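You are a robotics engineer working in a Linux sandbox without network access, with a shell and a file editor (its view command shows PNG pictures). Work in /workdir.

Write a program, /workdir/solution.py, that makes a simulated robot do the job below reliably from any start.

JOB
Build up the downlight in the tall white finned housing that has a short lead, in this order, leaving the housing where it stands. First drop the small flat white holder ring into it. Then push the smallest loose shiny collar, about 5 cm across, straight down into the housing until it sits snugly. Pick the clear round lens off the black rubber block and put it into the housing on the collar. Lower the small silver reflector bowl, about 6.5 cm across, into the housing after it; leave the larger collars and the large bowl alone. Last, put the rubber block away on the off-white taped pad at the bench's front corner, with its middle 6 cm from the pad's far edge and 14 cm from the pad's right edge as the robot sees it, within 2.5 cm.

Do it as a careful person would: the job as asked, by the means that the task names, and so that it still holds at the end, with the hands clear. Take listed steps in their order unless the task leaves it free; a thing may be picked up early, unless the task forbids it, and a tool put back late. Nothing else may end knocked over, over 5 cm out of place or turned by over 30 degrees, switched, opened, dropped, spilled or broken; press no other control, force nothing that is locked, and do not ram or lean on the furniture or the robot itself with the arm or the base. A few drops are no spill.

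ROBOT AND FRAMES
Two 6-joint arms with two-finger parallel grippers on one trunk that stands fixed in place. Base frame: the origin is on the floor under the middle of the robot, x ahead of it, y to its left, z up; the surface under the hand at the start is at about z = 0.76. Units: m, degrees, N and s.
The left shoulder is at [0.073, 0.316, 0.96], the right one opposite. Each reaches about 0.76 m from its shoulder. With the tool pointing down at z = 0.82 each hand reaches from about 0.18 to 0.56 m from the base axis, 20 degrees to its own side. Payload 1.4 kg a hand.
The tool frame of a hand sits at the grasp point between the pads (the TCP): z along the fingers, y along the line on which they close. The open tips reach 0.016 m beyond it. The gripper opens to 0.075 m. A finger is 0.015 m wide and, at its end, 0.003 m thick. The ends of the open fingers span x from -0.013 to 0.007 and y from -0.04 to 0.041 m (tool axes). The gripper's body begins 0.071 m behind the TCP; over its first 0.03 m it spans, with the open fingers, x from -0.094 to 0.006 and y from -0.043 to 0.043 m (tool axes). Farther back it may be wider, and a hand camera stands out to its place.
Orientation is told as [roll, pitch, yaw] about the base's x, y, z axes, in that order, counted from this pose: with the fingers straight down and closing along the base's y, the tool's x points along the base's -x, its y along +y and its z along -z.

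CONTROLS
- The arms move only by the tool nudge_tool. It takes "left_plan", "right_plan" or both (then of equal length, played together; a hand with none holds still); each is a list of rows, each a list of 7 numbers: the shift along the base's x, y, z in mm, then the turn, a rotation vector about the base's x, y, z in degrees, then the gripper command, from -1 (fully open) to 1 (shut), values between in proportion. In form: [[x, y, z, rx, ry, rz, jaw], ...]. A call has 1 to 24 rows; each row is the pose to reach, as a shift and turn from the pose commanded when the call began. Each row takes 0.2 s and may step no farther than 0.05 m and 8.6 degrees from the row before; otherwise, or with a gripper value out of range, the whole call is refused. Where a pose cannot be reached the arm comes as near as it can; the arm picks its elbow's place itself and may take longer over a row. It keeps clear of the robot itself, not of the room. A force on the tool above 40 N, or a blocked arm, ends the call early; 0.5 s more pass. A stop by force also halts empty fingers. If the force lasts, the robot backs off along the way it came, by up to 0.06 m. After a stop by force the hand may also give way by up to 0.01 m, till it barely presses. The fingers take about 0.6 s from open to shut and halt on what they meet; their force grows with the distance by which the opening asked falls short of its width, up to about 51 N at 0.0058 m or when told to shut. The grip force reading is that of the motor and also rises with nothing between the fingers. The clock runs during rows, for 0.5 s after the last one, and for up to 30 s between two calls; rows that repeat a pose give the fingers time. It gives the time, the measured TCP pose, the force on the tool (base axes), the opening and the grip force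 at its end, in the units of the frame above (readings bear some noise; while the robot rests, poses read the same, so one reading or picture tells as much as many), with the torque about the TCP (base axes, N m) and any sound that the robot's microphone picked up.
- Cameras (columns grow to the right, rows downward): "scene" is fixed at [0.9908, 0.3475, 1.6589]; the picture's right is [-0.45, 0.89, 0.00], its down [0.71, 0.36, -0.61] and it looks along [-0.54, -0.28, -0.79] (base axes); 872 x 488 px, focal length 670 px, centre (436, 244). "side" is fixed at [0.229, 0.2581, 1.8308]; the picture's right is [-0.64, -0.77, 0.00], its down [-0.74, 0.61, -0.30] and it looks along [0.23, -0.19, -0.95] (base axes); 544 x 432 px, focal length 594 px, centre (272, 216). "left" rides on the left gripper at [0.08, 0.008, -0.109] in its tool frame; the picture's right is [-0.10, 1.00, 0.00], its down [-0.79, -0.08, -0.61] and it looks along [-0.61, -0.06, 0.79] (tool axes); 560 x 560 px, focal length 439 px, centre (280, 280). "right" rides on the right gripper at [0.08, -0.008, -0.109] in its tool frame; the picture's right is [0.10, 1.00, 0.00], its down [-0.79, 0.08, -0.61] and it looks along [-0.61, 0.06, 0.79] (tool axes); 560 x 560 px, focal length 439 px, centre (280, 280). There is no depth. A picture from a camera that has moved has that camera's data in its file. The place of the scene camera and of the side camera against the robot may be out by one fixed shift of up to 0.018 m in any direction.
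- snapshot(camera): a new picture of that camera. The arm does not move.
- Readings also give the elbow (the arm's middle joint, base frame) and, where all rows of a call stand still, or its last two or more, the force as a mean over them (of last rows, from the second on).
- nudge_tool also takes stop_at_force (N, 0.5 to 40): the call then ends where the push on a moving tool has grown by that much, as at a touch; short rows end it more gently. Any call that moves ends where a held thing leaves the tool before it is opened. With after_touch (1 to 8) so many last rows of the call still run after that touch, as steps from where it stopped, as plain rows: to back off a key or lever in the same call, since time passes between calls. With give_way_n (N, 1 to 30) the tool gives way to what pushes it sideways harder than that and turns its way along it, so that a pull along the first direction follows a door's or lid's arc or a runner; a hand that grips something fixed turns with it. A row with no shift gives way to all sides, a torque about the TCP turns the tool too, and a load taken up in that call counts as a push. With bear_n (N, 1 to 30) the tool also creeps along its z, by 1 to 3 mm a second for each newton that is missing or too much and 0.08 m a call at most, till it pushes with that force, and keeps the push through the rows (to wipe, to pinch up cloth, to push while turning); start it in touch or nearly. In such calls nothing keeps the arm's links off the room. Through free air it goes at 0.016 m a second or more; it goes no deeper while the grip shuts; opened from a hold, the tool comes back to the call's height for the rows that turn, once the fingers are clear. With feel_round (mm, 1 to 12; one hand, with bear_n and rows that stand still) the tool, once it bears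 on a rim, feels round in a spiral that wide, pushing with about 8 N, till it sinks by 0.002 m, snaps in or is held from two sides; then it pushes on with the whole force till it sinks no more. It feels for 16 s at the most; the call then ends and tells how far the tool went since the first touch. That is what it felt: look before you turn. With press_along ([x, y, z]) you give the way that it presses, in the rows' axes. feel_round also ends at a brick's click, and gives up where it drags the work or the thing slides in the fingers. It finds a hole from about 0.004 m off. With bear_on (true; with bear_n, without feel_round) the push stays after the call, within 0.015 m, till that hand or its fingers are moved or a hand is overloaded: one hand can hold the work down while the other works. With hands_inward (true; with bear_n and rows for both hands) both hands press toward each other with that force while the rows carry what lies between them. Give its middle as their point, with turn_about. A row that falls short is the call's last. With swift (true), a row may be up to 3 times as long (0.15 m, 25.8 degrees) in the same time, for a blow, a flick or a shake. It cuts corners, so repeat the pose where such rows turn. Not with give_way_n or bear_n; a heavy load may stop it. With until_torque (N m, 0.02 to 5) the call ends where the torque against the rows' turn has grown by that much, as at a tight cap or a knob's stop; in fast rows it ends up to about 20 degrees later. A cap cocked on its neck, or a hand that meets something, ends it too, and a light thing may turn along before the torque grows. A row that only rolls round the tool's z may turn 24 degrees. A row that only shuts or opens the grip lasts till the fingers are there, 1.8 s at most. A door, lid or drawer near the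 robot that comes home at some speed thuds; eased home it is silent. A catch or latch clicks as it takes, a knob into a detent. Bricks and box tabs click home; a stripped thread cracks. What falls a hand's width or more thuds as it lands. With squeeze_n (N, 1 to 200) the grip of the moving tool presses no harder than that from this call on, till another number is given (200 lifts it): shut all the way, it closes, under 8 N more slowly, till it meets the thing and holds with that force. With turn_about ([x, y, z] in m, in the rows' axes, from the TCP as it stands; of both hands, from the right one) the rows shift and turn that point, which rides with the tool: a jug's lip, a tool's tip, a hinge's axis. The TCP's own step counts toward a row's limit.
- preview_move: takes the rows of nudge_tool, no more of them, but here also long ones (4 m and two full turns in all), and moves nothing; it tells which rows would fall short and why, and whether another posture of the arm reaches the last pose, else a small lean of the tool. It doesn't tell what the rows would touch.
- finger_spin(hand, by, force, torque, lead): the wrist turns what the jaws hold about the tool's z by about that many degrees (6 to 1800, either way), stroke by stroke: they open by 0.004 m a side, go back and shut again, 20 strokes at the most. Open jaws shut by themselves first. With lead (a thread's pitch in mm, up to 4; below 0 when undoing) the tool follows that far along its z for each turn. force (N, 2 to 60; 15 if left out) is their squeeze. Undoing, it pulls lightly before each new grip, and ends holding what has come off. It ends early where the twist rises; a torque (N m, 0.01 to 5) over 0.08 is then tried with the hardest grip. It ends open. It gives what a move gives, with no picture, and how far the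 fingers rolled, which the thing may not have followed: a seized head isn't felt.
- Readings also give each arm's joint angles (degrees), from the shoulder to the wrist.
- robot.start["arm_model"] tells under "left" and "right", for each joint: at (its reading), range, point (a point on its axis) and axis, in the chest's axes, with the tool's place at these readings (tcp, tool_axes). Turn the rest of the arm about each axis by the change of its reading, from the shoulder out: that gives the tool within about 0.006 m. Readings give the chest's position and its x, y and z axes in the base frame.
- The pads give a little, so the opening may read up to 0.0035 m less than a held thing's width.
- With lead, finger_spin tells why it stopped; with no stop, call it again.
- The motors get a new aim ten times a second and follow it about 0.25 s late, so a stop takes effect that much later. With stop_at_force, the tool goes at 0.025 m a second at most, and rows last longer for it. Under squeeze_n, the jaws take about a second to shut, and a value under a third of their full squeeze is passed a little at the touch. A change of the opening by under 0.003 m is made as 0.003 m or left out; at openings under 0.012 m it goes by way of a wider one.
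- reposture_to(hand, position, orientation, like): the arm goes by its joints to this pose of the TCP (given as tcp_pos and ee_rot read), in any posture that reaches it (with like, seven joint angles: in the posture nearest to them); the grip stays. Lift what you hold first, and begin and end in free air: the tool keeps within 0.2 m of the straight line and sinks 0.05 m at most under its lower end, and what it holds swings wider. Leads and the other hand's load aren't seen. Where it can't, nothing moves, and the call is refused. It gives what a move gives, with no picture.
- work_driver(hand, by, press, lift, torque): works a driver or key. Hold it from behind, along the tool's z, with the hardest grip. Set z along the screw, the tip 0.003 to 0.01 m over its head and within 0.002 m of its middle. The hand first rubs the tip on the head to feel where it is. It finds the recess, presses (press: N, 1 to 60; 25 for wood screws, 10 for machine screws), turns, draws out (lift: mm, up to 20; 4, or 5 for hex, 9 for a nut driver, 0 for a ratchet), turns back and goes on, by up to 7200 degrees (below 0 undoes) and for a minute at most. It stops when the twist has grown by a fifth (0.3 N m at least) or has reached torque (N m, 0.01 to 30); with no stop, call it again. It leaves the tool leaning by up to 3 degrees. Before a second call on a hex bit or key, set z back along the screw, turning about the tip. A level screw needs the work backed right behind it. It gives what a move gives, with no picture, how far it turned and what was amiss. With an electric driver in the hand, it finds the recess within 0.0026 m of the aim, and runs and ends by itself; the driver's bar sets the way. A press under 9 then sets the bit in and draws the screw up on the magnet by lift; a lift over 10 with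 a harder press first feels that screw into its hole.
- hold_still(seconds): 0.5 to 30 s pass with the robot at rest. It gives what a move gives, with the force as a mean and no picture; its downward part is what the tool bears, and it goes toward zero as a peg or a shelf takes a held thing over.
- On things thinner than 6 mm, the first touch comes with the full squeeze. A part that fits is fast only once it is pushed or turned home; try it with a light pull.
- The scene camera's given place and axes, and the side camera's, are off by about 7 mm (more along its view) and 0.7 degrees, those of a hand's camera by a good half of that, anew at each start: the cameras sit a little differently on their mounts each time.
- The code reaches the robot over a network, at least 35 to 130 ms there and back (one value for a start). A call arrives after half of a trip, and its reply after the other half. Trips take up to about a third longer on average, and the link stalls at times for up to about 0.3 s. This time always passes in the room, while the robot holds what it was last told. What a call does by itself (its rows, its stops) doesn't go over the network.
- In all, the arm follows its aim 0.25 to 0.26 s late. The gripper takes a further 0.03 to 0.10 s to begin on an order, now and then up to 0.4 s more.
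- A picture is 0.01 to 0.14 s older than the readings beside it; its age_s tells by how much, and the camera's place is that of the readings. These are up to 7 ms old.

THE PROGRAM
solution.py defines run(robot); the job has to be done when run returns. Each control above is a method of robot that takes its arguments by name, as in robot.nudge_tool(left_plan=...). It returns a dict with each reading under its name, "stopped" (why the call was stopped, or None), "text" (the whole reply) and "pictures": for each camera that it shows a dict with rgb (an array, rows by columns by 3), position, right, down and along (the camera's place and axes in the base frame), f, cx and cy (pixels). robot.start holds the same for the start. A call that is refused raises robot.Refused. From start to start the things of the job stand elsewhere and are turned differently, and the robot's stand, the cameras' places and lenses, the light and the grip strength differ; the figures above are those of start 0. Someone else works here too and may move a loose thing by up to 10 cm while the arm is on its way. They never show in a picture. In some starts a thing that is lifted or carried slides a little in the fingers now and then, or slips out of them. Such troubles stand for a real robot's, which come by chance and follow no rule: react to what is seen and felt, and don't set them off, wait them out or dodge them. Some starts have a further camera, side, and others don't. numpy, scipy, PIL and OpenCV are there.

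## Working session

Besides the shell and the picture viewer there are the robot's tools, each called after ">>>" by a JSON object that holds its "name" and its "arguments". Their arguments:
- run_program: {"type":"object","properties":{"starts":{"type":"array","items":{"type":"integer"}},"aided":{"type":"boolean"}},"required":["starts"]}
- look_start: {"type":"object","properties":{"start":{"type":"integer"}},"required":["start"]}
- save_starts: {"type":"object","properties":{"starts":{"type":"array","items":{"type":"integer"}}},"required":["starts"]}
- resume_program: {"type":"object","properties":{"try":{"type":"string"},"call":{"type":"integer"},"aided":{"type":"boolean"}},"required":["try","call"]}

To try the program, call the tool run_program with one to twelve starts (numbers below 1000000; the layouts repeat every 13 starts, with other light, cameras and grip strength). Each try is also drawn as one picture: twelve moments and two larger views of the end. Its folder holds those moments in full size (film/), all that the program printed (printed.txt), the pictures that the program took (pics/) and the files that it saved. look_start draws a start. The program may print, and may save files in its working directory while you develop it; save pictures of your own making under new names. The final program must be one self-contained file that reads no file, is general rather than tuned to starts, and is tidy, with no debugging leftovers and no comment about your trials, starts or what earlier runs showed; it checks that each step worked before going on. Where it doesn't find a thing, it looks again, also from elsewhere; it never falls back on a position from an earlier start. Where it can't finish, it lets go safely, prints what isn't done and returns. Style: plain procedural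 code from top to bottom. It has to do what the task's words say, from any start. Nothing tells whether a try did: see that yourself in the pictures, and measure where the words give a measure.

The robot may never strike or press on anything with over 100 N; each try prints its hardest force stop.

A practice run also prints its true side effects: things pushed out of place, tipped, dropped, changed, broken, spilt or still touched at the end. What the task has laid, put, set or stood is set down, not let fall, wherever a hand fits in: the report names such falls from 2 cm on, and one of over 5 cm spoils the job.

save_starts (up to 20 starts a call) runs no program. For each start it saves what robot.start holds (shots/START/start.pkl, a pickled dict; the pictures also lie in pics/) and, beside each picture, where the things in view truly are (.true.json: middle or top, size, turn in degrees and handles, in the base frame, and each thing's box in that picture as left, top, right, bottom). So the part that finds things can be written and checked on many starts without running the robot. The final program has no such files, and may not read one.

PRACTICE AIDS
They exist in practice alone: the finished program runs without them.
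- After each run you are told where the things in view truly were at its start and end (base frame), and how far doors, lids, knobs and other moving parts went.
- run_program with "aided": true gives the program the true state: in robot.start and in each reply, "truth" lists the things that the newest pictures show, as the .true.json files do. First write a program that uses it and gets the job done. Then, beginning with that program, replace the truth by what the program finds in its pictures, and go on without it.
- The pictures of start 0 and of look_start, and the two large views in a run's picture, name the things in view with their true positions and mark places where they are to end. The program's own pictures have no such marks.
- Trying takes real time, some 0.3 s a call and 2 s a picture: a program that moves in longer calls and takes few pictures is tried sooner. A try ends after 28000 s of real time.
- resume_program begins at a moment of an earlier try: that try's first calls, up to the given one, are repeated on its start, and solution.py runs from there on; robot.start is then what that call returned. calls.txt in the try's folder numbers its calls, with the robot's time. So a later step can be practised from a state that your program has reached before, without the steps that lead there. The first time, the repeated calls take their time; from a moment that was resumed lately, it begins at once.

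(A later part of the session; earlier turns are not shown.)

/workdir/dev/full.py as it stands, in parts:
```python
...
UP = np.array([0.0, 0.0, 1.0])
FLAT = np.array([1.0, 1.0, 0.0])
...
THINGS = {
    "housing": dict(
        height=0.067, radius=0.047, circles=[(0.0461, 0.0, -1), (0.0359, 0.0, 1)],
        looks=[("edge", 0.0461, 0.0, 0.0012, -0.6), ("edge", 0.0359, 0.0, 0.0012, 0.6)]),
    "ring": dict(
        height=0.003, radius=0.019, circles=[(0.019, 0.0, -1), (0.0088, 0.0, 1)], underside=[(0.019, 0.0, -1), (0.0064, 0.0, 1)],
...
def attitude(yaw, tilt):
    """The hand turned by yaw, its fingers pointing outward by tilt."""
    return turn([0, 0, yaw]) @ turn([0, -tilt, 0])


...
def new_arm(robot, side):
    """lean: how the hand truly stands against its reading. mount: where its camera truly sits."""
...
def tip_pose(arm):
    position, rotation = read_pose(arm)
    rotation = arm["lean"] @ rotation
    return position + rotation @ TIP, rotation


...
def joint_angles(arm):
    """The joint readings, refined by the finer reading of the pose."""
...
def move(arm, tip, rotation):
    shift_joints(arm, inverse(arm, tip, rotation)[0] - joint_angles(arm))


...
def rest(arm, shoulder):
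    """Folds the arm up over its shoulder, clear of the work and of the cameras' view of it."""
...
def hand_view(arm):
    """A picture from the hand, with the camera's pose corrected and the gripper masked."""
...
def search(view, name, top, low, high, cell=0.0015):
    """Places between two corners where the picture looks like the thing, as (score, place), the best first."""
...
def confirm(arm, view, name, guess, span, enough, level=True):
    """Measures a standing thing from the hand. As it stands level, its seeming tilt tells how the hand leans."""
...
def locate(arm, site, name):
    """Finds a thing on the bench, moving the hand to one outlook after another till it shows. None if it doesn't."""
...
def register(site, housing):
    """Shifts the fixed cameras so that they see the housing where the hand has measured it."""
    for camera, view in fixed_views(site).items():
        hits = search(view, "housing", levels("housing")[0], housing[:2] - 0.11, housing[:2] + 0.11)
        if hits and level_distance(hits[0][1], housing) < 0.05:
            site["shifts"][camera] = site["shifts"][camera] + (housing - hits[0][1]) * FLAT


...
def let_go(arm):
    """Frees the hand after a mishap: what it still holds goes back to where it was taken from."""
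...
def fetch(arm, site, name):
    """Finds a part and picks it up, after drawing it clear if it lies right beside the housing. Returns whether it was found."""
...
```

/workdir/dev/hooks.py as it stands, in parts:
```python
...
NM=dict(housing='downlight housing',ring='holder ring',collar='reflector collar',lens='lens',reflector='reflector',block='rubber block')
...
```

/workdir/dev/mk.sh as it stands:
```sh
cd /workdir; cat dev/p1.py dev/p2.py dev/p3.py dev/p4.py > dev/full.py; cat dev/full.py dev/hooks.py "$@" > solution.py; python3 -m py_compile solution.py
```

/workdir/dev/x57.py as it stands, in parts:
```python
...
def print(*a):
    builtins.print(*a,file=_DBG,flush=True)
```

```bash
cd /workdir; grep -A4 "gap>0.0\|##" runs/115_start1057/dbg.txt | grep -v "<travel\|rise\|look_at\|^> \|TRUE\|^--\|confirm" | sed 's/^ *//; s/  */ /g; s/\[ /[/g; s/ H \[[0-9 -]*\] t0//' | cut -c1-125; echo; grep -B6 "STOPPED" runs/115_start1067/dbg.txt | sed 's/^ *//; s/  */ /g; s/\[ /[/g; s/ H \[[0-9 -]*\] t0//' | cut -c1-125;  echo; grep -B8 -m1 "sits badly" runs/115_start300/dbg.txt | sed 's/^ *//; s/  */ /g; s/\[ /[/g; s/ H \[[0-9 -]*\] t0//' | cut -c1-125; echo; grep -B10 -m1 "missed" runs/115_start295/dbg.txt | sed 's/^ *//; s/  */ /g; s/\[ /[/g; s/ H \[[0-9 -]*\] t0//' | cut -c1-125
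```

```text
. 22 gap>0.0 tip [552. 350.3 760.4] F [-1.4 0.4 2.5] gap 36.7/14 rin-H [-74 194] bot 760 t0
. 23 move<take tip [549.7 350.4 778.8] F [6.9 1.5 -2.5] gap 36.7/14 rin-H [-76 194] bot 777 t1
[4] see_load ring [549. 350.5 783.6] d [0.2 -1.5 1.2] tilt [0.2 0.9] q 0.91 err [-1. -1.5 2.6]
. 25 move<_run tip [550. 309.4 789.3] F [9.3 0.3 -2.3] gap 36.7/13 rin-H [-76 152] bot 787 t1
. 26 move<_run tip [550.1 351. 778.8] F [-3.1 -1.1 1.8] gap 36.7/14 rin-H [-76 195] bot 778 t1
## 0 fw 0.8 up 4.0 ok
. 52 gap>0.0 tip [551.7 350.8 761. ] F [-0.4 -0.8 1. ] gap 36.5/15 rin-H [-73 193] bot 760 t0
STOPPED reposture_to stopped (left hand): the held thing left the tool; the commanded pose is now the measured one 
. 53 move<take tip [549.9 351.3 778.3] F [-3.7 -1.1 0.2] gap 26.2/0 rin-H [-73 193] bot 760 t0
< raised take RuntimeError('stopped (left hand): the held thing left the tool; the commanded pose is now the measured one')
## 1 extra -0.4 stopped (left hand): the hel
. 69 gap>0.0 tip [552.6 347.9 760.7] F [-1.3 0.4 2.5] gap 36.2/15 rin-H [-70 192] bot 760 t2
STOPPED reposture_to stopped (left hand): the held thing left the tool; the commanded pose is now the measured one 
. 70 move<take tip [549.6 347.2 774.8] F [-0.7 0.2 -0.1] gap 24.6/0 rin-H [-69 194] bot 760 t0
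< raised take RuntimeError('stopped (left hand): the held thing left the tool; the commanded pose is now the measured one')
## 0 stopped (left hand): the hel
. 89 gap>0.0 tip [556.5 350.2 760.8] F [-1.4 0.2 0.6] gap 36.7/14 rin-H [-68 194] bot 760 t0
STOPPED reposture_to stopped (left hand): the held thing left the tool; the commanded pose is now the measured one 
. 90 move<take tip [555.1 350.6 773.7] F [-6.4 -0.7 0. ] gap 25.1/0 rin-H [-68 196] bot 760 t0
< raised take RuntimeError('stopped (left hand): the held thing left the tool; the commanded pose is now the measured one')
## 1 extra -0.2 stopped (left hand): the hel
. 106 gap>0.0 tip [557.2 352.6 760.9] F [-2.9 -0.5 2.1] gap 36.7/13 rin-H [-67 195] bot 760 t0
. 107 move<take tip [553.3 352. 774.7] F [-0.4 0.7 -4. ] gap 36.7/13 rin-H [-72 195] bot 772 t1
[17] see_load ring [553.1 352.8 778.4] d [-0.2 1.4 -0. ] tilt [-0.1 1.2] q 0.93 err [-0.9 -0.2 3.4]
. 109 move<_run tip [552.6 311.6 783. ] F [4.2 -0.8 -1.8] gap 36.7/12 rin-H [-72 154] bot 781 t2
. 110 move<_run tip [554.4 352.6 774.6] F [-8.2 -0.8 0.8] gap 36.7/13 rin-H [-71 197] bot 774 t1
## 0 fw -0.1 up 3.7 ok
. 134 gap>0.0 tip [556. 352.3 760.8] F [-0.2 0.6 0.9] gap 36.7/16 rin-H [-69 196] bot 760 t0
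. 135 move<take tip [552.8 351.3 776.4] F [-0.2 0.2 -2.5] gap 36.7/15 rin-H [-73 196] bot 775 t1
[21] see_load ring [552.9 351.8 780.6] d [-0.1 0.9 0.4] tilt [-0.5 0.8] q 0.91 err [-0.1 -2.2 2.6]
STOPPED reposture_to stopped (left hand): the held thing left the tool; the commanded pose is now the measured one 
. 137 move<_run tip [552.6 314. 784.6] F [-0.8 -1.1 0.5] gap 24.8/0 rin-H [-69 187] bot 760 t0
## 1 extra -0.4 fw 0.3 up 4.0 stopped (left hand): the hel
calls 141 pics 39 real 174 s cpu 19

. 98 touch_down<g tip [566.3 404.1 762.8] F [-0.2 -0.3 -0.6] gap 50.8/0 rin-H [21 316] bot 760 t0
< tip [566.3 404.1 762.8] gap 50.8 F [-0.2 -0.3 -0.6] None
. 99 gap>0.0 tip [566.2 404.3 762.6] F [0.2 -0.7 -0.3] gap 36.9/14 rin-H [21 315] bot 760 t0
. 100 move<take tip [562.7 402.8 778. ] F [-1. -0.6 -3.2] gap 36.9/14 rin-H [17 315] bot 774 t1
[15] see_load ring [562.9 403. 780.4] d [0.1 -0.5 0.5] tilt [0.1 0.8] q 0.76 err [-1.1 -0. 3.4]
. 102 move<_run tip [563. 361.1 788.2] F [9.1 2.2 -2.6] gap 34.2/0 rin-H [20 279] bot 760 t0
STOPPED reposture_to stopped (left hand): the held thing left the tool; the commanded pose is now the measured one 

> touch_down [np.float64(0.7493102956416492)] t=95.8 call=105
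. 106 trim<touch_down tip [481.5 339.9 761.3] F [-2.8 -0.3 4.8] gap 51.0/0 rin-H [-63 251] bot 760 t0
. 107 trim<touch_down tip [481.5 340. 761.1] F [-4.6 -0.9 4.8] gap 51.0/0 rin-H [-63 251] bot 760 t0
. 108 touch_down<g tip [481.7 339.4 761.7] F [-0.9 0.1 -0.4] gap 51.0/0 rin-H [-63 251] bot 760 t0
< tip [481.7 339.4 761.7] gap 51.0 F [-0.9 0.1 -0.4] None
. 109 gap>0.0 tip [481.7 339.5 761.6] F [1.5 -0.2 0. ] gap 37.0/12 rin-H [-62 252] bot 760 t0
. 110 move<take tip [479.5 339.9 779.3] F [-0.5 0.1 -2.8] gap 37.0/12 rin-H [-66 253] bot 774 t1
[17] see_load ring [481. 338. 786.3] d [0.3 -2.7 3.7] tilt [0.4 -0.2] q 0.12 err [1. -4. 22.3]
< raised take RuntimeError('the ring sits badly in the fingers')

. 14 gap>52.0 tip [546.3 361.4 894.9] F [-1.2 -0.1 -0.1] gap 52.1/0 rin-H [0 161] bot 760 t0
. 15 move<travel tip [620.2 360.9 875.1] F [-14.4 -0.3 -1.6] gap 52.1/0 rin-H [0 161] bot 760 t0
. 16 move<travel tip [617.9 361.4 801.8] F [-2.5 -0.1 -0.8] gap 52.1/0 rin-H [0 161] bot 760 t0
[2] confirm ring [619.4 363.9 768.1] d [-0.1 2.8 1.3] tilt [0.8 -0.1] q 1.00 err [-0.6 -0.1 5.1]
. 18 move<take tip [617.9 363. 777.9] F [-0.1 0.6 2.5] gap 52.1/0 rin-H [0 161] bot 760 t0
[3] confirm ring [619.4 362.8 768.1] d [0. -0.4 0.1] tilt [0.1 0. ] q 0.99 err [-0.6 -1.2 5.1]
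. 20 move<take tip [618.7 362.6 764.5] F [0.7 1.2 1.9] gap 52.1/0 rin-H [0 161] bot 760 t0
STOPPED nudge_tool stopped in row 4 (left hand): the held thing left the tool; the commanded pose is now the measured one 
. 21 gap>0.0 tip [619.9 361.4 768.1] F [2.1 0.3 0.4] gap 13.9/0 rin-H [7 162] bot 760 t0
. 22 gap>52.0 tip [619.9 361.4 768. ] F [-1.2 -0.5 0.1] gap 51.5/0 rin-H [7 162] bot 760 t0
< raised take RuntimeError('the fingers missed the ring')
```

```bash
cd /workdir; cat > dev/t66.py <<'E'
import re,glob,numpy as np,collections
num=lambda s:np.array([float(x) for x in re.findall(r'-?\d+\.?\d*',s)])
tot=collections.Counter(); sl=collections.Counter(); dist=collections.Counter(); per=collections.defaultdict(lambda:[0,0,0])
for d in sorted(glob.glob('/workdir/runs/*_start*/dbg.txt')):
    run=d.split('/')[-2]
    if int(run[:3])<60: continue
    L=open(d).read().split('\n'); held=None; part=None; last=None; stop=False
    for i,l in enumerate(L):
        m=re.match(r"> take \['(\w+)'",l)
        if m: part=m[1]; held=None
        if 'left the tool' in l and 'STOPPED' in l: stop=True
        m=re.search(r'\. (\d+) (\S+) tip \[([^]]*)\].*gap ([\d.]+)/(\d+)',l)
        if not m: continue
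        who,tip,gap,f=m[2],num(m[3]),float(m[4]),int(m[5])
        if held:
            kind='lift' if who=='move<take' else 'trim' if who.startswith('trim') else 'gap' if who.startswith('gap') else 'carry'
            tot[held,kind]+=1; dist[held,kind]+=np.linalg.norm(tip-last)
            if held=='ring': per[run][1]+=np.linalg.norm(tip-last)
            if stop: sl[held,kind]+=1; per[run][2]+=held=='ring'
            if stop or kind=='gap': held=None
        elif who in('gap>0.0','gap>41.0') and part and f>5 and gap>20: held=part; per[run][0]+=held=='ring'
        stop=False; last=tip
for k in sorted(tot): print(k,tot[k],'slips',sl[k],'m %.1f'%(dist[k]/1e3))
E
python3 dev/t66.py
```

```text
('block', 'carry') 695 slips 0 m 39.6
('block', 'gap') 77 slips 0 m 0.1
('block', 'lift') 77 slips 0 m 1.3
('block', 'trim') 609 slips 0 m 1.7
('collar', 'carry') 2665 slips 5 m 44.8
('collar', 'gap') 1141 slips 0 m 0.8
('collar', 'lift') 1145 slips 0 m 19.4
('collar', 'trim') 831 slips 0 m 3.0
('lens', 'carry') 633 slips 0 m 27.5
('lens', 'gap') 87 slips 0 m 0.1
('lens', 'lift') 87 slips 0 m 1.7
('lens', 'trim') 404 slips 0 m 1.7
('ring', 'carry') 3053 slips 69 m 143.5
('ring', 'gap') 362 slips 0 m 0.4
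('ring', 'lift') 462 slips 25 m 7.5
('ring', 'trim') 2129 slips 6 m 6.9
```

```bash
cd /workdir; for s in 297 310 317; do grep -B13 -m1 "raised take.*missed" runs/114_start$s/dbg.txt | grep -v "<travel" | sed 's/^ *//; s/  */ /g; s/\[ /[/g; s/ H \[[0-9 -]*\] t0//' | cut -c1-125; echo; done; sed -n 41,60p runs/113_start1065/calls.txt | tr '\n' ';'
```

```text
[12] confirm ring [558.7 343.6 769.1] d [-2.3 0.6 6.1] tilt [-0.5 0.6] q 1.00 err [0.7 -4.4 6.1]
> take ['ring', 23] t=72.9 call=81
. 82 gap>52.0 tip [511.1 333.2 908.4] F [-0.6 0.1 1.2] gap 53.7/0 rin-H [15 203] bot 760 t0
. 83 travel<hover_over tip [534.7 340.1 888.8] F [-3.5 -1.5 -2.9] gap 53.7/0 rin-H [15 203] bot 760 t0
[13] confirm ring [560.4 356.7 767.4] d [0.2 11.6 -2.2] tilt [0. -0.] q 0.98 err [2.4 8.7 4.4]
. 87 move<take tip [560.1 360.3 778. ] F [-0.6 -1.1 0.2] gap 53.7/0 rin-H [15 203] bot 760 t0
[14] confirm ring [560.4 358.6 767.3] d [-0. 1.9 -0.1] tilt [0.1 -0.1] q 0.98 err [2.4 10.6 4.3]
. 89 move<take tip [561.5 357.8 764. ] F [8. 4.8 4.4] gap 53.7/0 rin-H [15 203] bot 760 t0
. 90 gap>0.0 tip [562.3 358.5 765.1] F [1.6 0.9 3. ] gap 0.0/32 rin-H [17 189] bot 760 t0
. 91 gap>52.0 tip [562.9 357.7 764.1] F [2.7 1. 2. ] gap 52.2/0 rin-H [17 189] bot 760 t0
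< raised take RuntimeError('the fingers missed the ring')

. 94 gap>52.0 tip [459.2 291.6 912.3] F [-3.5 0.1 -0.6] gap 50.8/0 rin-H [-52 155] bot 760 t0
. 95 travel<hover_over tip [473.9 292.6 893.2] F [8.3 0.4 0.7] gap 50.8/0 rin-H [-52 155] bot 760 t0
[14] confirm ring [492.9 304.7 765.3] d [3. 10.5 -0.5] tilt [0. -0.2] q 1.00 err [1.9 4.7 2.3]
. 99 move<take tip [492.3 307. 775.7] F [-1.7 -1.8 0.6] gap 50.8/0 rin-H [-52 155] bot 760 t0
[15] confirm ring [492.1 307.6 765. ] d [-0.7 3. -0.3] tilt [0.2 0. ] q 0.99 err [1.1 7.6 2. ]
. 101 move<take tip [493.3 306.7 762.9] F [1.3 0.3 3.2] gap 50.6/0 rin-H [-52 155] bot 760 t0
. 102 trim<settle tip [493.6 306.5 763. ] F [3.2 2.3 2.7] gap 50.8/0 rin-H [-52 155] bot 760 t0
. 103 trim<settle tip [493.5 306.5 762.9] F [2.1 1.7 3.7] gap 50.6/0 rin-H [-52 155] bot 760 t0
. 104 trim<settle tip [493.5 306.5 762.9] F [2.3 1.5 3.4] gap 50.6/0 rin-H [-52 155] bot 760 t0
. 105 gap>0.0 tip [492.9 309.7 763.1] F [1.5 1.8 3.9] gap 0.0/25 rin-H [-52 143] bot 760 t0
. 106 gap>52.0 tip [504.1 309.8 765.1] F [1.8 1. 2.6] gap 51.9/0 rin-H [-52 143] bot 760 t0
< raised take RuntimeError('the fingers missed the ring')

. 91 gap>52.0 tip [475.6 419.3 908.3] F [-4.4 -0.5 -1.6] gap 53.4/0 rin-H [-76 302] bot 760 t0
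. 92 travel<hover_over tip [496.8 425.5 889.2] F [3.4 1.5 0.5] gap 53.4/0 rin-H [-76 302] bot 760 t0
[13] confirm ring [521.9 441.1 766.8] d [2.2 8.7 0.4] tilt [0.1 -0.1] q 0.99 err [-0.1 8.1 3.8]
. 96 move<take tip [520. 444.5 777.1] F [-7.2 -4.9 0.5] gap 53.4/0 rin-H [-76 302] bot 760 t0
[14] confirm ring [521.3 441.8 766.3] d [-0.6 0.8 -0.5] tilt [-0.1 -0. ] q 1.00 err [-0.7 8.8 3.3]
. 98 move<take tip [521.3 441.5 764. ] F [-0.8 1.5 2.9] gap 53.4/0 rin-H [-76 302] bot 760 t0
. 99 trim<settle tip [521.1 441.4 764. ] F [-3.1 -0.5 2.7] gap 53.4/0 rin-H [-76 302] bot 760 t0
. 100 trim<settle tip [521.8 441.5 764.1] F [-3.8 -0.5 3.2] gap 53.4/0 rin-H [-76 302] bot 760 t0
. 101 trim<settle tip [521.2 441.2 764. ] F [-7.8 -3.8 3.1] gap 53.4/0 rin-H [-76 302] bot 760 t0
. 102 gap>0.0 tip [523.8 441.4 764.4] F [-1.1 0.7 3.2] gap 0.0/0 rin-H [-69 287] bot 760 t0
. 103 gap>52.0 tip [509.3 435.2 765.4] F [-0.2 2.1 4.4] gap 52.2/0 rin-H [-68 287] bot 760 t0
< raised take RuntimeError('the fingers missed the ring')

41 39.2 s snapshot;42 40.2 s reposture_to;43 40.3 s snapshot;44 41.3 s reposture_to;45 45.9 s nudge_tool;46 47.7 s nudge_tool;47 49.2 s hold_still;48 50.2 s reposture_to;49 51.8 s nudge_tool;50 53.0 s reposture_to;51 54.2 s reposture_to;52 55.4 s reposture_to;53 55.5 s snapshot;54 55.7 s snapshot;55 55.9 s snapshot;56 58.4 s reposture_to;57 59.6 s reposture_to;58 59.7 s snapshot;59 62.6 s nudge_tool;60 63.7 s reposture_to;
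```

```bash
cd /workdir; cat > dev/x58.py <<'E'

# window of the ring's grip, fore and aft
def _run(robot):
    global set_gap,grip_attitude
    left, right = new_arm(robot, "left"), new_arm(robot, "right"); arm=left; P=builtins.print
    left["inward"], right["inward"] = -1, 1
    site = dict(robot=robot, left=left, right=right, places={}, aside=np.zeros(3),loose=["housing", "ring", "reflector", "lens", "collar"],
                hands={name: ["left"] for name in THINGS},shifts={camera: np.zeros(3) for camera in ("scene", "side") if camera in robot.start["pictures"]})
    if tip_pose(right)[0][1] > -0.25: rest(right, joint_angles(right)[0])
    register(site,locate(left, site, "housing")['top']); _R['part']='ring'
    sg=set_gap; S=[]
    def set_gap(arm,gap,**k):
        if 'squeeze_n' in k:
            tip,rot=tip_pose(arm); f=confirm(arm,hand_view(arm),'ring',tip+0.004*UP,0.012,0.3,level=False)
            if f: d=(f['top']-tip); S.append('(%.1f,%.1f)'%(d@np.cross(rot[:,1],UP)*1e3,d[2]*1e3))
            c=np.array(_R['T'][NM['ring']]['centre'])
        sg(arm,gap,**k)
        if 'squeeze_n' in k:
            S.append('mv%.0f t%d'%((np.array(_R['T'][NM['ring']]['centre'])-c)@np.cross(rot[:,1],UP)*1e3,_R['T'][NM['ring']].get('tilt',0)))
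    for tilt in (23,37):
      row=[]
      def grip_attitude(arm, site, name, top, yaw, t, *a): return attitude(yaw,tilt)
      for ahead in (0,-4,4,-7,7,10):
        S.clear(); THINGS['ring']['ahead']=ahead*1e-3
        try:
            if not fetch(arm,site,'ring'): P('not found'); break
            tip,rot=tip_pose(arm)
            move(arm,tip+[0,-0.04,0.01],rot); move(arm,tip+[0,0,0.0],rot); S.append('ok')
        except (RuntimeError,robot.Refused) as t: S.append('SLIP' if 'left the' in str(t) else 'MISS' if 'missed' in str(t) else str(t)[4:18])
        let_go(arm); row.append((ahead,' '.join(S))); print('  ##',tilt,ahead,*S)
      P(tilt,' | '.join('%d: %s'%r for r in sorted(row)))
def print(*a):
    builtins.print(*a,file=_DBG,flush=True)
E
sh dev/mk.sh dev/x58.py
```

```text
(no output)
```

>>> {"name": "run_program", "arguments": {"starts": [310,296,302,305], "aided": true}}

```text
start 310: the program ran to its end; ended at 300 s after 280 calls; force stops 1, the hardest at 40 N; side effects: none; picture: runs/116_start310/film.png
truly, at the start (base frame, m): holder ring middle [0.493, 0.3, 0.762], turned -178.0 degrees; downlight housing middle [0.543, 0.145, 0.794], turned 35.0 degrees; reflector collar middle [0.36, 0.04, 0.774], turned -90.0 degrees; first housing mouth top [0.543, 0.145, 0.775], turned 43.0 degrees; lens middle [0.34, 0.14, 0.785], turned -90.0 degrees; reflector middle [0.38, 0.24, 0.776], turned -90.0 degrees; rubber block middle [0.34, 0.14, 0.772], turned -90.0 degrees; taped work pad top [0.334, -0.182, 0.762], turned -90.0 degrees; right driver bit middle [0.325, -0.305, 0.917], turned to -0.0 degrees (shut 0.0, open 360.0); tape roll middle [0.449, -0.368, 0.786], turned -90.0 degrees; right torque collar middle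 [0.325, -0.305, 0.971], turned to 60.0 degrees (shut 0.0, open 200.0); right start lever middle [0.338, -0.326, 1.057], turned to -0.0 degrees (shut 0.0, open 4.0); LED test bulb middle [0.367, -0.501, 0.69], turned 0.0 degrees; rail light plug middle [0.504, -0.511, 0.701], turned 180.0 degrees; electric screwdriver middle [0.326, -0.305, 1.085], turned -60.0 degrees; tissue paper middle [0.264, -0.215, 0.762], its own corners [[0.224, -0.196, 0.762], [0.245, -0.255, 0.762], [0.303, -0.233, 0.762], [0.282, -0.175, 0.762]], 100% lying open
truly, at the end (base frame, m): holder ring middle [0.455, 0.306, 0.762], turned -150.0 degrees; downlight housing middle [0.543, 0.145, 0.794], turned 35.0 degrees; reflector collar middle [0.36, 0.04, 0.774], turned -90.0 degrees; first housing mouth top [0.543, 0.145, 0.775], turned 43.0 degrees; reflector middle [0.38, 0.24, 0.776], turned -90.0 degrees; rubber block middle [0.34, 0.14, 0.772], turned -90.0 degrees; taped work pad top [0.334, -0.182, 0.762], turned -90.0 degrees; right driver bit middle [0.325, -0.305, 0.917], turned to -0.0 degrees (shut 0.0, open 360.0); tape roll middle [0.449, -0.368, 0.786], turned -90.0 degrees; right torque collar middle [0.325, -0.305, 0.971], turned to 60.0 degrees (shut 0.0, open 200.0); right start lever middle [0.338, -0.326, 1.057], turned to -0.0 degrees (shut 0.0, open 4.0); tissue paper middle [0.31, 0.356, 0.762], its own corners [[0.301, 0.353, 0.764], [0.306, 0.347, 0.76], [0.319, 0.359, 0.76], [0.313, 0.365, 0.76]], 100% lying open; LED test bulb middle [0.367, -0.501, 0.69], turned 0.0 degrees; rail light plug middle [0.504, -0.511, 0.701], turned 180.0 degrees; electric screwdriver middle [0.326, -0.305, 1.085], turned -60.0 degrees; downlight lead middle [0.569, 0.103, 0.764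]
truly, parts that move: right driver bit turns from 0 (shut) to 360 (open) degrees: -0 at the start, -0 to -0 on the way, -0 at the end; right torque collar turns from 0 (shut) to 200 (open) degrees: 60 at the start, 60 to 60 on the way, 60 at the end; right start lever turns from 0 (shut) to 4 (open) degrees: -0 at the start, -0 to -0 on the way, -0 at the end
23 -7: (8.4,3.5) mv0 t0 MISS | -4: (5.6,3.7) mv-2 t0 ok | 0: (0.7,3.8) mv-0 t0 ok | 4: (-2.8,3.7) mv-0 t0 ok | 7: (-7.7,3.2) mv0 t0 ok | 10: (-9.6,3.8) mv-12 t0 MISS
37 -7: (3.2,2.4) mv9 t0 MISS | -4: ped (left hand | 0: (-0.5,2.6) mv2 t0 ok | 4: (-6.3,2.4) mv1 t0 ok | 7: (-6.9,2.7) mv0 t0 ok | 10: (-11.2,2.4) mv-7 t0 MISS

start 296: the program ran to its end; ended at 318 s after 318 calls; force stops 0; side effects: none; picture: runs/116_start296/film.png
truly, at the start (base frame, m): holder ring middle [0.58, 0.275, 0.762], turned 167.0 degrees; downlight housing middle [0.516, 0.05, 0.794], turned 4.0 degrees; reflector collar middle [0.41, -0.01, 0.774], turned -90.0 degrees; first housing mouth top [0.516, 0.05, 0.775], turned 12.0 degrees; lens middle [0.39, 0.09, 0.785], turned -90.0 degrees; reflector middle [0.43, 0.19, 0.776], turned -90.0 degrees; rubber block middle [0.39, 0.09, 0.772], turned -90.0 degrees; taped work pad top [0.384, -0.232, 0.762], turned -90.0 degrees; right torque collar middle [0.375, -0.355, 0.971], turned to 60.0 degrees (shut 0.0, open 200.0); electric screwdriver middle [0.376, -0.355, 1.085], turned -60.0 degrees; right driver bit middle [0.375, -0.355, 0.917], turned to -0.0 degrees (shut 0.0, open 360.0); tissue paper middle [0.314, -0.265, 0.762], its own corners [[0.274, -0.246, 0.762], [0.295, -0.305, 0.762], [0.353, -0.283, 0.762], [0.332, -0.225, 0.762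]], 100% lying open; tissue paper middle [0.36, 0.306, 0.762], its own corners [[0.351, 0.303, 0.764], [0.356, 0.297, 0.76], [0.369, 0.309, 0.76], [0.363, 0.315, 0.76]], 100% lying open; large reflector collar middle [0.418, 0.652, 0.78], turned -22.0 degrees; lead connector middle [0.502, -0.036, 0.763], turned -27.0 degrees; downlight lead middle [0.516, 0.0, 0.764]
truly, at the end (base frame, m): holder ring middle [0.557, 0.192, 0.762], turned 178.0 degrees; downlight housing middle [0.516, 0.05, 0.794], turned 4.0 degrees; reflector collar middle [0.41, -0.01, 0.774], turned -90.0 degrees; first housing mouth top [0.516, 0.05, 0.775], turned 12.0 degrees; lens middle [0.39, 0.09, 0.785], turned -90.0 degrees; reflector middle [0.43, 0.19, 0.776], turned -90.0 degrees; rubber block middle [0.39, 0.09, 0.772], turned -90.0 degrees; taped work pad top [0.384, -0.232, 0.762], turned -90.0 degrees; downlight lead middle [0.516, 0.0, 0.764]; electric screwdriver middle [0.376, -0.355, 1.085], turned -60.0 degrees; lead connector middle [0.502, -0.036, 0.763], turned -27.0 degrees; right torque collar middle [0.375, -0.355, 0.971], turned to 60.0 degrees (shut 0.0, open 200.0); tissue paper middle [0.36, 0.306, 0.762], its own corners [[0.351, 0.303, 0.764], [0.356, 0.297, 0.76], [0.369, 0.309, 0.76], [0.363, 0.315, 0.76]], 100% lying open; right driver bit middle [0.375, -0.355, 0.917], turned to -0.0 degrees (shut 0.0, open 360.0); screw bag middle [0.673, -0.112, 0.783]; tissue paper middle [0.314, -0.265, 0.762], its own corners [[0.274, -0.246, 0.762], [0.295, -0.305, 0.762], [0.353, -0.283, 0.762], [0.332, -0.225, 0.762]], 100% lying open
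truly, parts that move: right torque collar turns from 0 (shut) to 200 (open) degrees: 60 at the start, 60 to 60 on the way, 60 at the end; right driver bit turns from 0 (shut) to 360 (open) degrees: -0 at the start, -0 to -0 on the way, -0 at the end
23 -7: (6.6,1.9) mv1 t0 MISS | -4: (0.5,2.2) mv0 t0 ok | 0: ring is not to | 4: (-3.8,2.6) mv1 t0 ok | 7: (-8.3,2.3) mv-12 t0 MISS | 10: (-12.7,2.2) mv-7 t0 MISS
37 -7: (3.4,1.1) mv-1 t0 SLIP | -4: (0.8,1.0) mv0 t0 ok | 0: (-2.9,0.9) mv1 t1 ok | 4: (-7.4,1.3) mv-14 t0 MISS | 7: (-10.0,1.4) mv-11 t0 MISS | 10: (-13.8,1.7) mv-9 t0 MISS

start 302: the program ran to its end; ended at 296 s after 279 calls; force stops 0; side effects: none; picture: runs/116_start302/film.png
truly, at the start (base frame, m): holder ring middle [0.587, 0.343, 0.762], turned 147.0 degrees; downlight housing middle [0.467, 0.103, 0.794], turned -89.0 degrees; reflector collar middle [0.36, 0.04, 0.774], turned -90.0 degrees; first housing mouth top [0.467, 0.103, 0.775], turned -81.0 degrees; lens middle [0.34, 0.14, 0.785], turned -90.0 degrees; reflector middle [0.38, 0.24, 0.776], turned -90.0 degrees; rubber block middle [0.34, 0.14, 0.772], turned -90.0 degrees; taped work pad top [0.334, -0.182, 0.762], turned -90.0 degrees; right torque collar middle [0.325, -0.305, 0.971], turned to 60.0 degrees (shut 0.0, open 200.0); electric screwdriver middle [0.326, -0.305, 1.085], turned -60.0 degrees; right driver bit middle [0.324, -0.305, 0.917], turned to -0.0 degrees (shut 0.0, open 360.0); right start lever middle [0.338, -0.326, 1.057], turned to -0.0 degrees (shut 0.0, open 4.0); tissue paper middle [0.264, -0.215, 0.762], its own corners [[0.224, -0.196, 0.762], [0.245, -0.255, 0.762], [0.303, -0.233, 0.762], [0.282, -0.175, 0.762]], 100%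 lying open; tissue paper middle [0.31, 0.356, 0.762], its own corners [[0.301, 0.353, 0.764], [0.306, 0.347, 0.76], [0.319, 0.358, 0.76], [0.313, 0.365, 0.76]], 100% lying open; lead connector middle [0.382, 0.12, 0.763], turned -119.0 degrees; downlight lead middle [0.418, 0.104, 0.764]
truly, at the end (base frame, m): holder ring middle [0.514, 0.28, 0.762], turned 133.0 degrees; downlight housing middle [0.467, 0.103, 0.794], turned -89.0 degrees; reflector collar middle [0.36, 0.04, 0.774], turned -90.0 degrees; first housing mouth top [0.467, 0.103, 0.775], turned -81.0 degrees; lens middle [0.34, 0.14, 0.785], turned -90.0 degrees; reflector middle [0.38, 0.24, 0.776], turned -90.0 degrees; rubber block middle [0.34, 0.14, 0.772], turned -90.0 degrees; taped work pad top [0.334, -0.182, 0.762], turned -90.0 degrees; electric screwdriver middle [0.326, -0.305, 1.085], turned -60.0 degrees; right start lever middle [0.338, -0.326, 1.057], turned to -0.0 degrees (shut 0.0, open 4.0); right torque collar middle [0.325, -0.305, 0.971], turned to 60.0 degrees (shut 0.0, open 200.0); downlight lead middle [0.418, 0.104, 0.764]; lead connector middle [0.382, 0.12, 0.763], turned -119.0 degrees; tissue paper middle [0.31, 0.356, 0.762], its own corners [[0.301, 0.353, 0.764], [0.306, 0.347, 0.76], [0.319, 0.358, 0.76], [0.313, 0.365, 0.76]], 100% lying open; right driver bit middle [0.324, -0.305, 0.917], turned to -0.0 degrees (shut 0.0, open 360.0); large reflector collar middle [0.512, 0.583, 0.78], turned -28.0 degrees
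truly, parts that move: right torque collar turns from 0 (shut) to 200 (open) degrees: 60 at the start, 60 to 60 on the way, 60 at the end; right driver bit turns from 0 (shut) to 360 (open) degrees: -0 at the start, -0 to -0 on the way, -0 at the end; right start lever turns from 0 (shut) to 4 (open) degrees: -0 at the start, -0 to -0 on the way, -0 at the end
23 -7: (7.5,3.5) mv0 t0 MISS | -4: ring is not to | 0: (0.2,3.6) mv0 t0 ok | 4: (-5.2,3.1) mv-0 t0 ok | 7: (-6.3,3.6) mv-0 t0 ok | 10: (-10.1,3.9) mv-9 t0 MISS
37 -7: (6.0,2.6) mv6 t0 MISS | -4: (1.9,2.5) mv1 t0 SLIP | 0: (-2.8,2.3) mv2 t0 ok | 4: (-8.5,2.3) mv-4 t0 MISS | 7: (-9.7,2.4) mv-5 t0 MISS | 10: (-13.1,2.4) mv-1 t0 MISS

start 305: the program ran to its end; ended at 294 s after 299 calls; force stops 0; side effects: none; picture: runs/116_start305/film.png
truly, at the start (base frame, m): holder ring middle [0.515, 0.127, 0.762], turned 3.0 degrees; downlight housing middle [0.593, 0.011, 0.794], turned -10.0 degrees; reflector collar middle [0.41, -0.06, 0.774], turned -90.0 degrees; first housing mouth top [0.593, 0.011, 0.775], turned -2.0 degrees; lens middle [0.39, 0.04, 0.785], turned -90.0 degrees; reflector middle [0.43, 0.14, 0.776], turned -90.0 degrees; rubber block middle [0.39, 0.04, 0.772], turned -90.0 degrees; taped work pad top [0.384, -0.282, 0.762], turned -90.0 degrees; right torque collar middle [0.375, -0.405, 0.971], turned to 60.0 degrees (shut 0.0, open 200.0); electric screwdriver middle [0.376, -0.405, 1.085], turned -60.0 degrees; right driver bit middle [0.374, -0.405, 0.917], turned to -0.0 degrees (shut 0.0, open 360.0); right start lever middle [0.388, -0.426, 1.057], turned to -0.0 degrees (shut 0.0, open 4.0); tissue paper middle [0.313, -0.315, 0.762], its own corners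 [[0.274, -0.296, 0.762], [0.295, -0.355, 0.762], [0.353, -0.333, 0.762], [0.332, -0.275, 0.762]], 100% lying open; large reflector collar middle [0.418, 0.602, 0.78], turned -22.0 degrees; tissue paper middle [0.36, 0.256, 0.762], its own corners [[0.351, 0.253, 0.764], [0.356, 0.247, 0.76], [0.369, 0.258, 0.76], [0.363, 0.265, 0.76]], 100% lying open; small downlight housing middle [0.541, -0.269, 0.783], turned -90.0 degrees
truly, at the end (base frame, m): holder ring middle [0.445, 0.164, 0.762], turned 43.0 degrees; downlight housing middle [0.593, 0.011, 0.794], turned -10.0 degrees; reflector collar middle [0.41, -0.06, 0.774], turned -90.0 degrees; first housing mouth top [0.593, 0.011, 0.775], turned -2.0 degrees; lens middle [0.39, 0.04, 0.785], turned -90.0 degrees; reflector middle [0.398, 0.128, 0.776], turned -90.0 degrees; rubber block middle [0.39, 0.04, 0.772], turned -90.0 degrees; taped work pad top [0.384, -0.282, 0.762], turned -90.0 degrees; tissue paper middle [0.36, 0.256, 0.762], its own corners [[0.351, 0.253, 0.764], [0.356, 0.247, 0.76], [0.369, 0.258, 0.76], [0.363, 0.265, 0.76]], 100% lying open; electric screwdriver middle [0.376, -0.405, 1.085], turned -60.0 degrees; downlight lead middle [0.582, -0.037, 0.764]; lead connector middle [0.559, -0.069, 0.763], turned -40.0 degrees; right start lever middle [0.388, -0.426, 1.057], turned to -0.0 degrees (shut 0.0, open 4.0); right torque collar middle [0.375, -0.405, 0.971], turned to 60.0 degrees (shut 0.0, open 200.0); right driver bit middle [0.374, -0.405, 0.917], turned to -0.0 degrees (shut 0.0, open 360.0); large reflector collar middle [0.562, 0.483, 0.78], turned -28.0 degrees
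truly, parts that move: right torque collar turns from 0 (shut) to 200 (open) degrees: 60 at the start, 60 to 60 on the way, 60 at the end; right driver bit turns from 0 (shut) to 360 (open) degrees: -0 at the start, -0 to -0 on the way, -0 at the end; right start lever turns from 0 (shut) to 4 (open) degrees: -0 at the start, -0 to -0 on the way, -0 at the end
23 -7: (7.8,3.2) mv1 t0 MISS | -4: (4.3,3.6) mv1 t0 SLIP | 0: (1.3,3.4) mv1 t0 ok | 4: (-4.0,3.5) mv0 t0 ok | 7: (-6.7,4.1) mv0 t0 ok | 10: (-11.4,3.0) mv0 t0 ok
37 -7: (-0.2,-3.1) mv0 t0 MISS | -4: (-2.5,0.1) mv0 t0 ok | 0: (-4.9,2.4) mv1 t0 ok | 4: (-4.6,2.1) mv1 t0 ok | 7: (-8.6,2.3) mv0 t0 ok | 10: (-9.5,2.4) mv-9 t0 MISS
```

```bash
cd /workdir; cat > dev/x59.py <<'E'

# ring carried to the housing and back, with two grip points
def _run(robot):
    global set_gap
    left, right = new_arm(robot, "left"), new_arm(robot, "right"); arm=left; P=builtins.print
    left["inward"], right["inward"] = -1, 1
    site = dict(robot=robot, left=left, right=right, places={}, aside=np.zeros(3),loose=["housing", "ring", "reflector", "lens", "collar"],
                hands={name: ["left"] for name in THINGS},shifts={camera: np.zeros(3) for camera in ("scene", "side") if camera in robot.start["pictures"]})
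    if tip_pose(right)[0][1] > -0.25: rest(right, joint_angles(right)[0])
    register(site,locate(left, site, "housing")['top']); _R['part']='ring'
    sg=set_gap; S=[]
    def set_gap(arm,gap,**k):
        if 'squeeze_n' in k:
            tip,rot=tip_pose(arm); f=confirm(arm,hand_view(arm),'ring',tip+0.004*UP,0.012,0.3,level=False)
            if f: d=(f['top']-tip); S.append('%.1f'%(d@np.cross(rot[:,1],UP)*1e3))
        sg(arm,gap,**k)
    rows={a:[] for a in AHEADS}
    for ahead in AHEADS*ROUNDS:
        S.clear(); THINGS['ring']['ahead']=ahead*1e-3; stage='lift'
        try:
            if not fetch(arm,site,'ring'): P('not found'); break
            tip,rot=tip_pose(arm); stage='carry'
            way=(site['places']['housing']-tip)*FLAT; way/=np.linalg.norm(way)
            for k in range(3):
                move(arm,tip+0.05*way+0.012*UP,rot); move(arm,tip,rot)
        except (RuntimeError,robot.Refused) as t: S.append(stage.upper() if 'left the' in str(t) or 'longer' in str(t) else 'MISS' if 'missed' in str(t) else str(t)[9:15])
        let_go(arm); rows[ahead].append(' '.join(S)); print('  ##',ahead,*S)
    for a in AHEADS: P(a,':',' | '.join(rows[a]))
AHEADS=[0,2.5]; ROUNDS=8
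def print(*a):
    builtins.print(*a,file=_DBG,flush=True)
E
sh dev/mk.sh dev/x59.py
```

```text
(no output)
```

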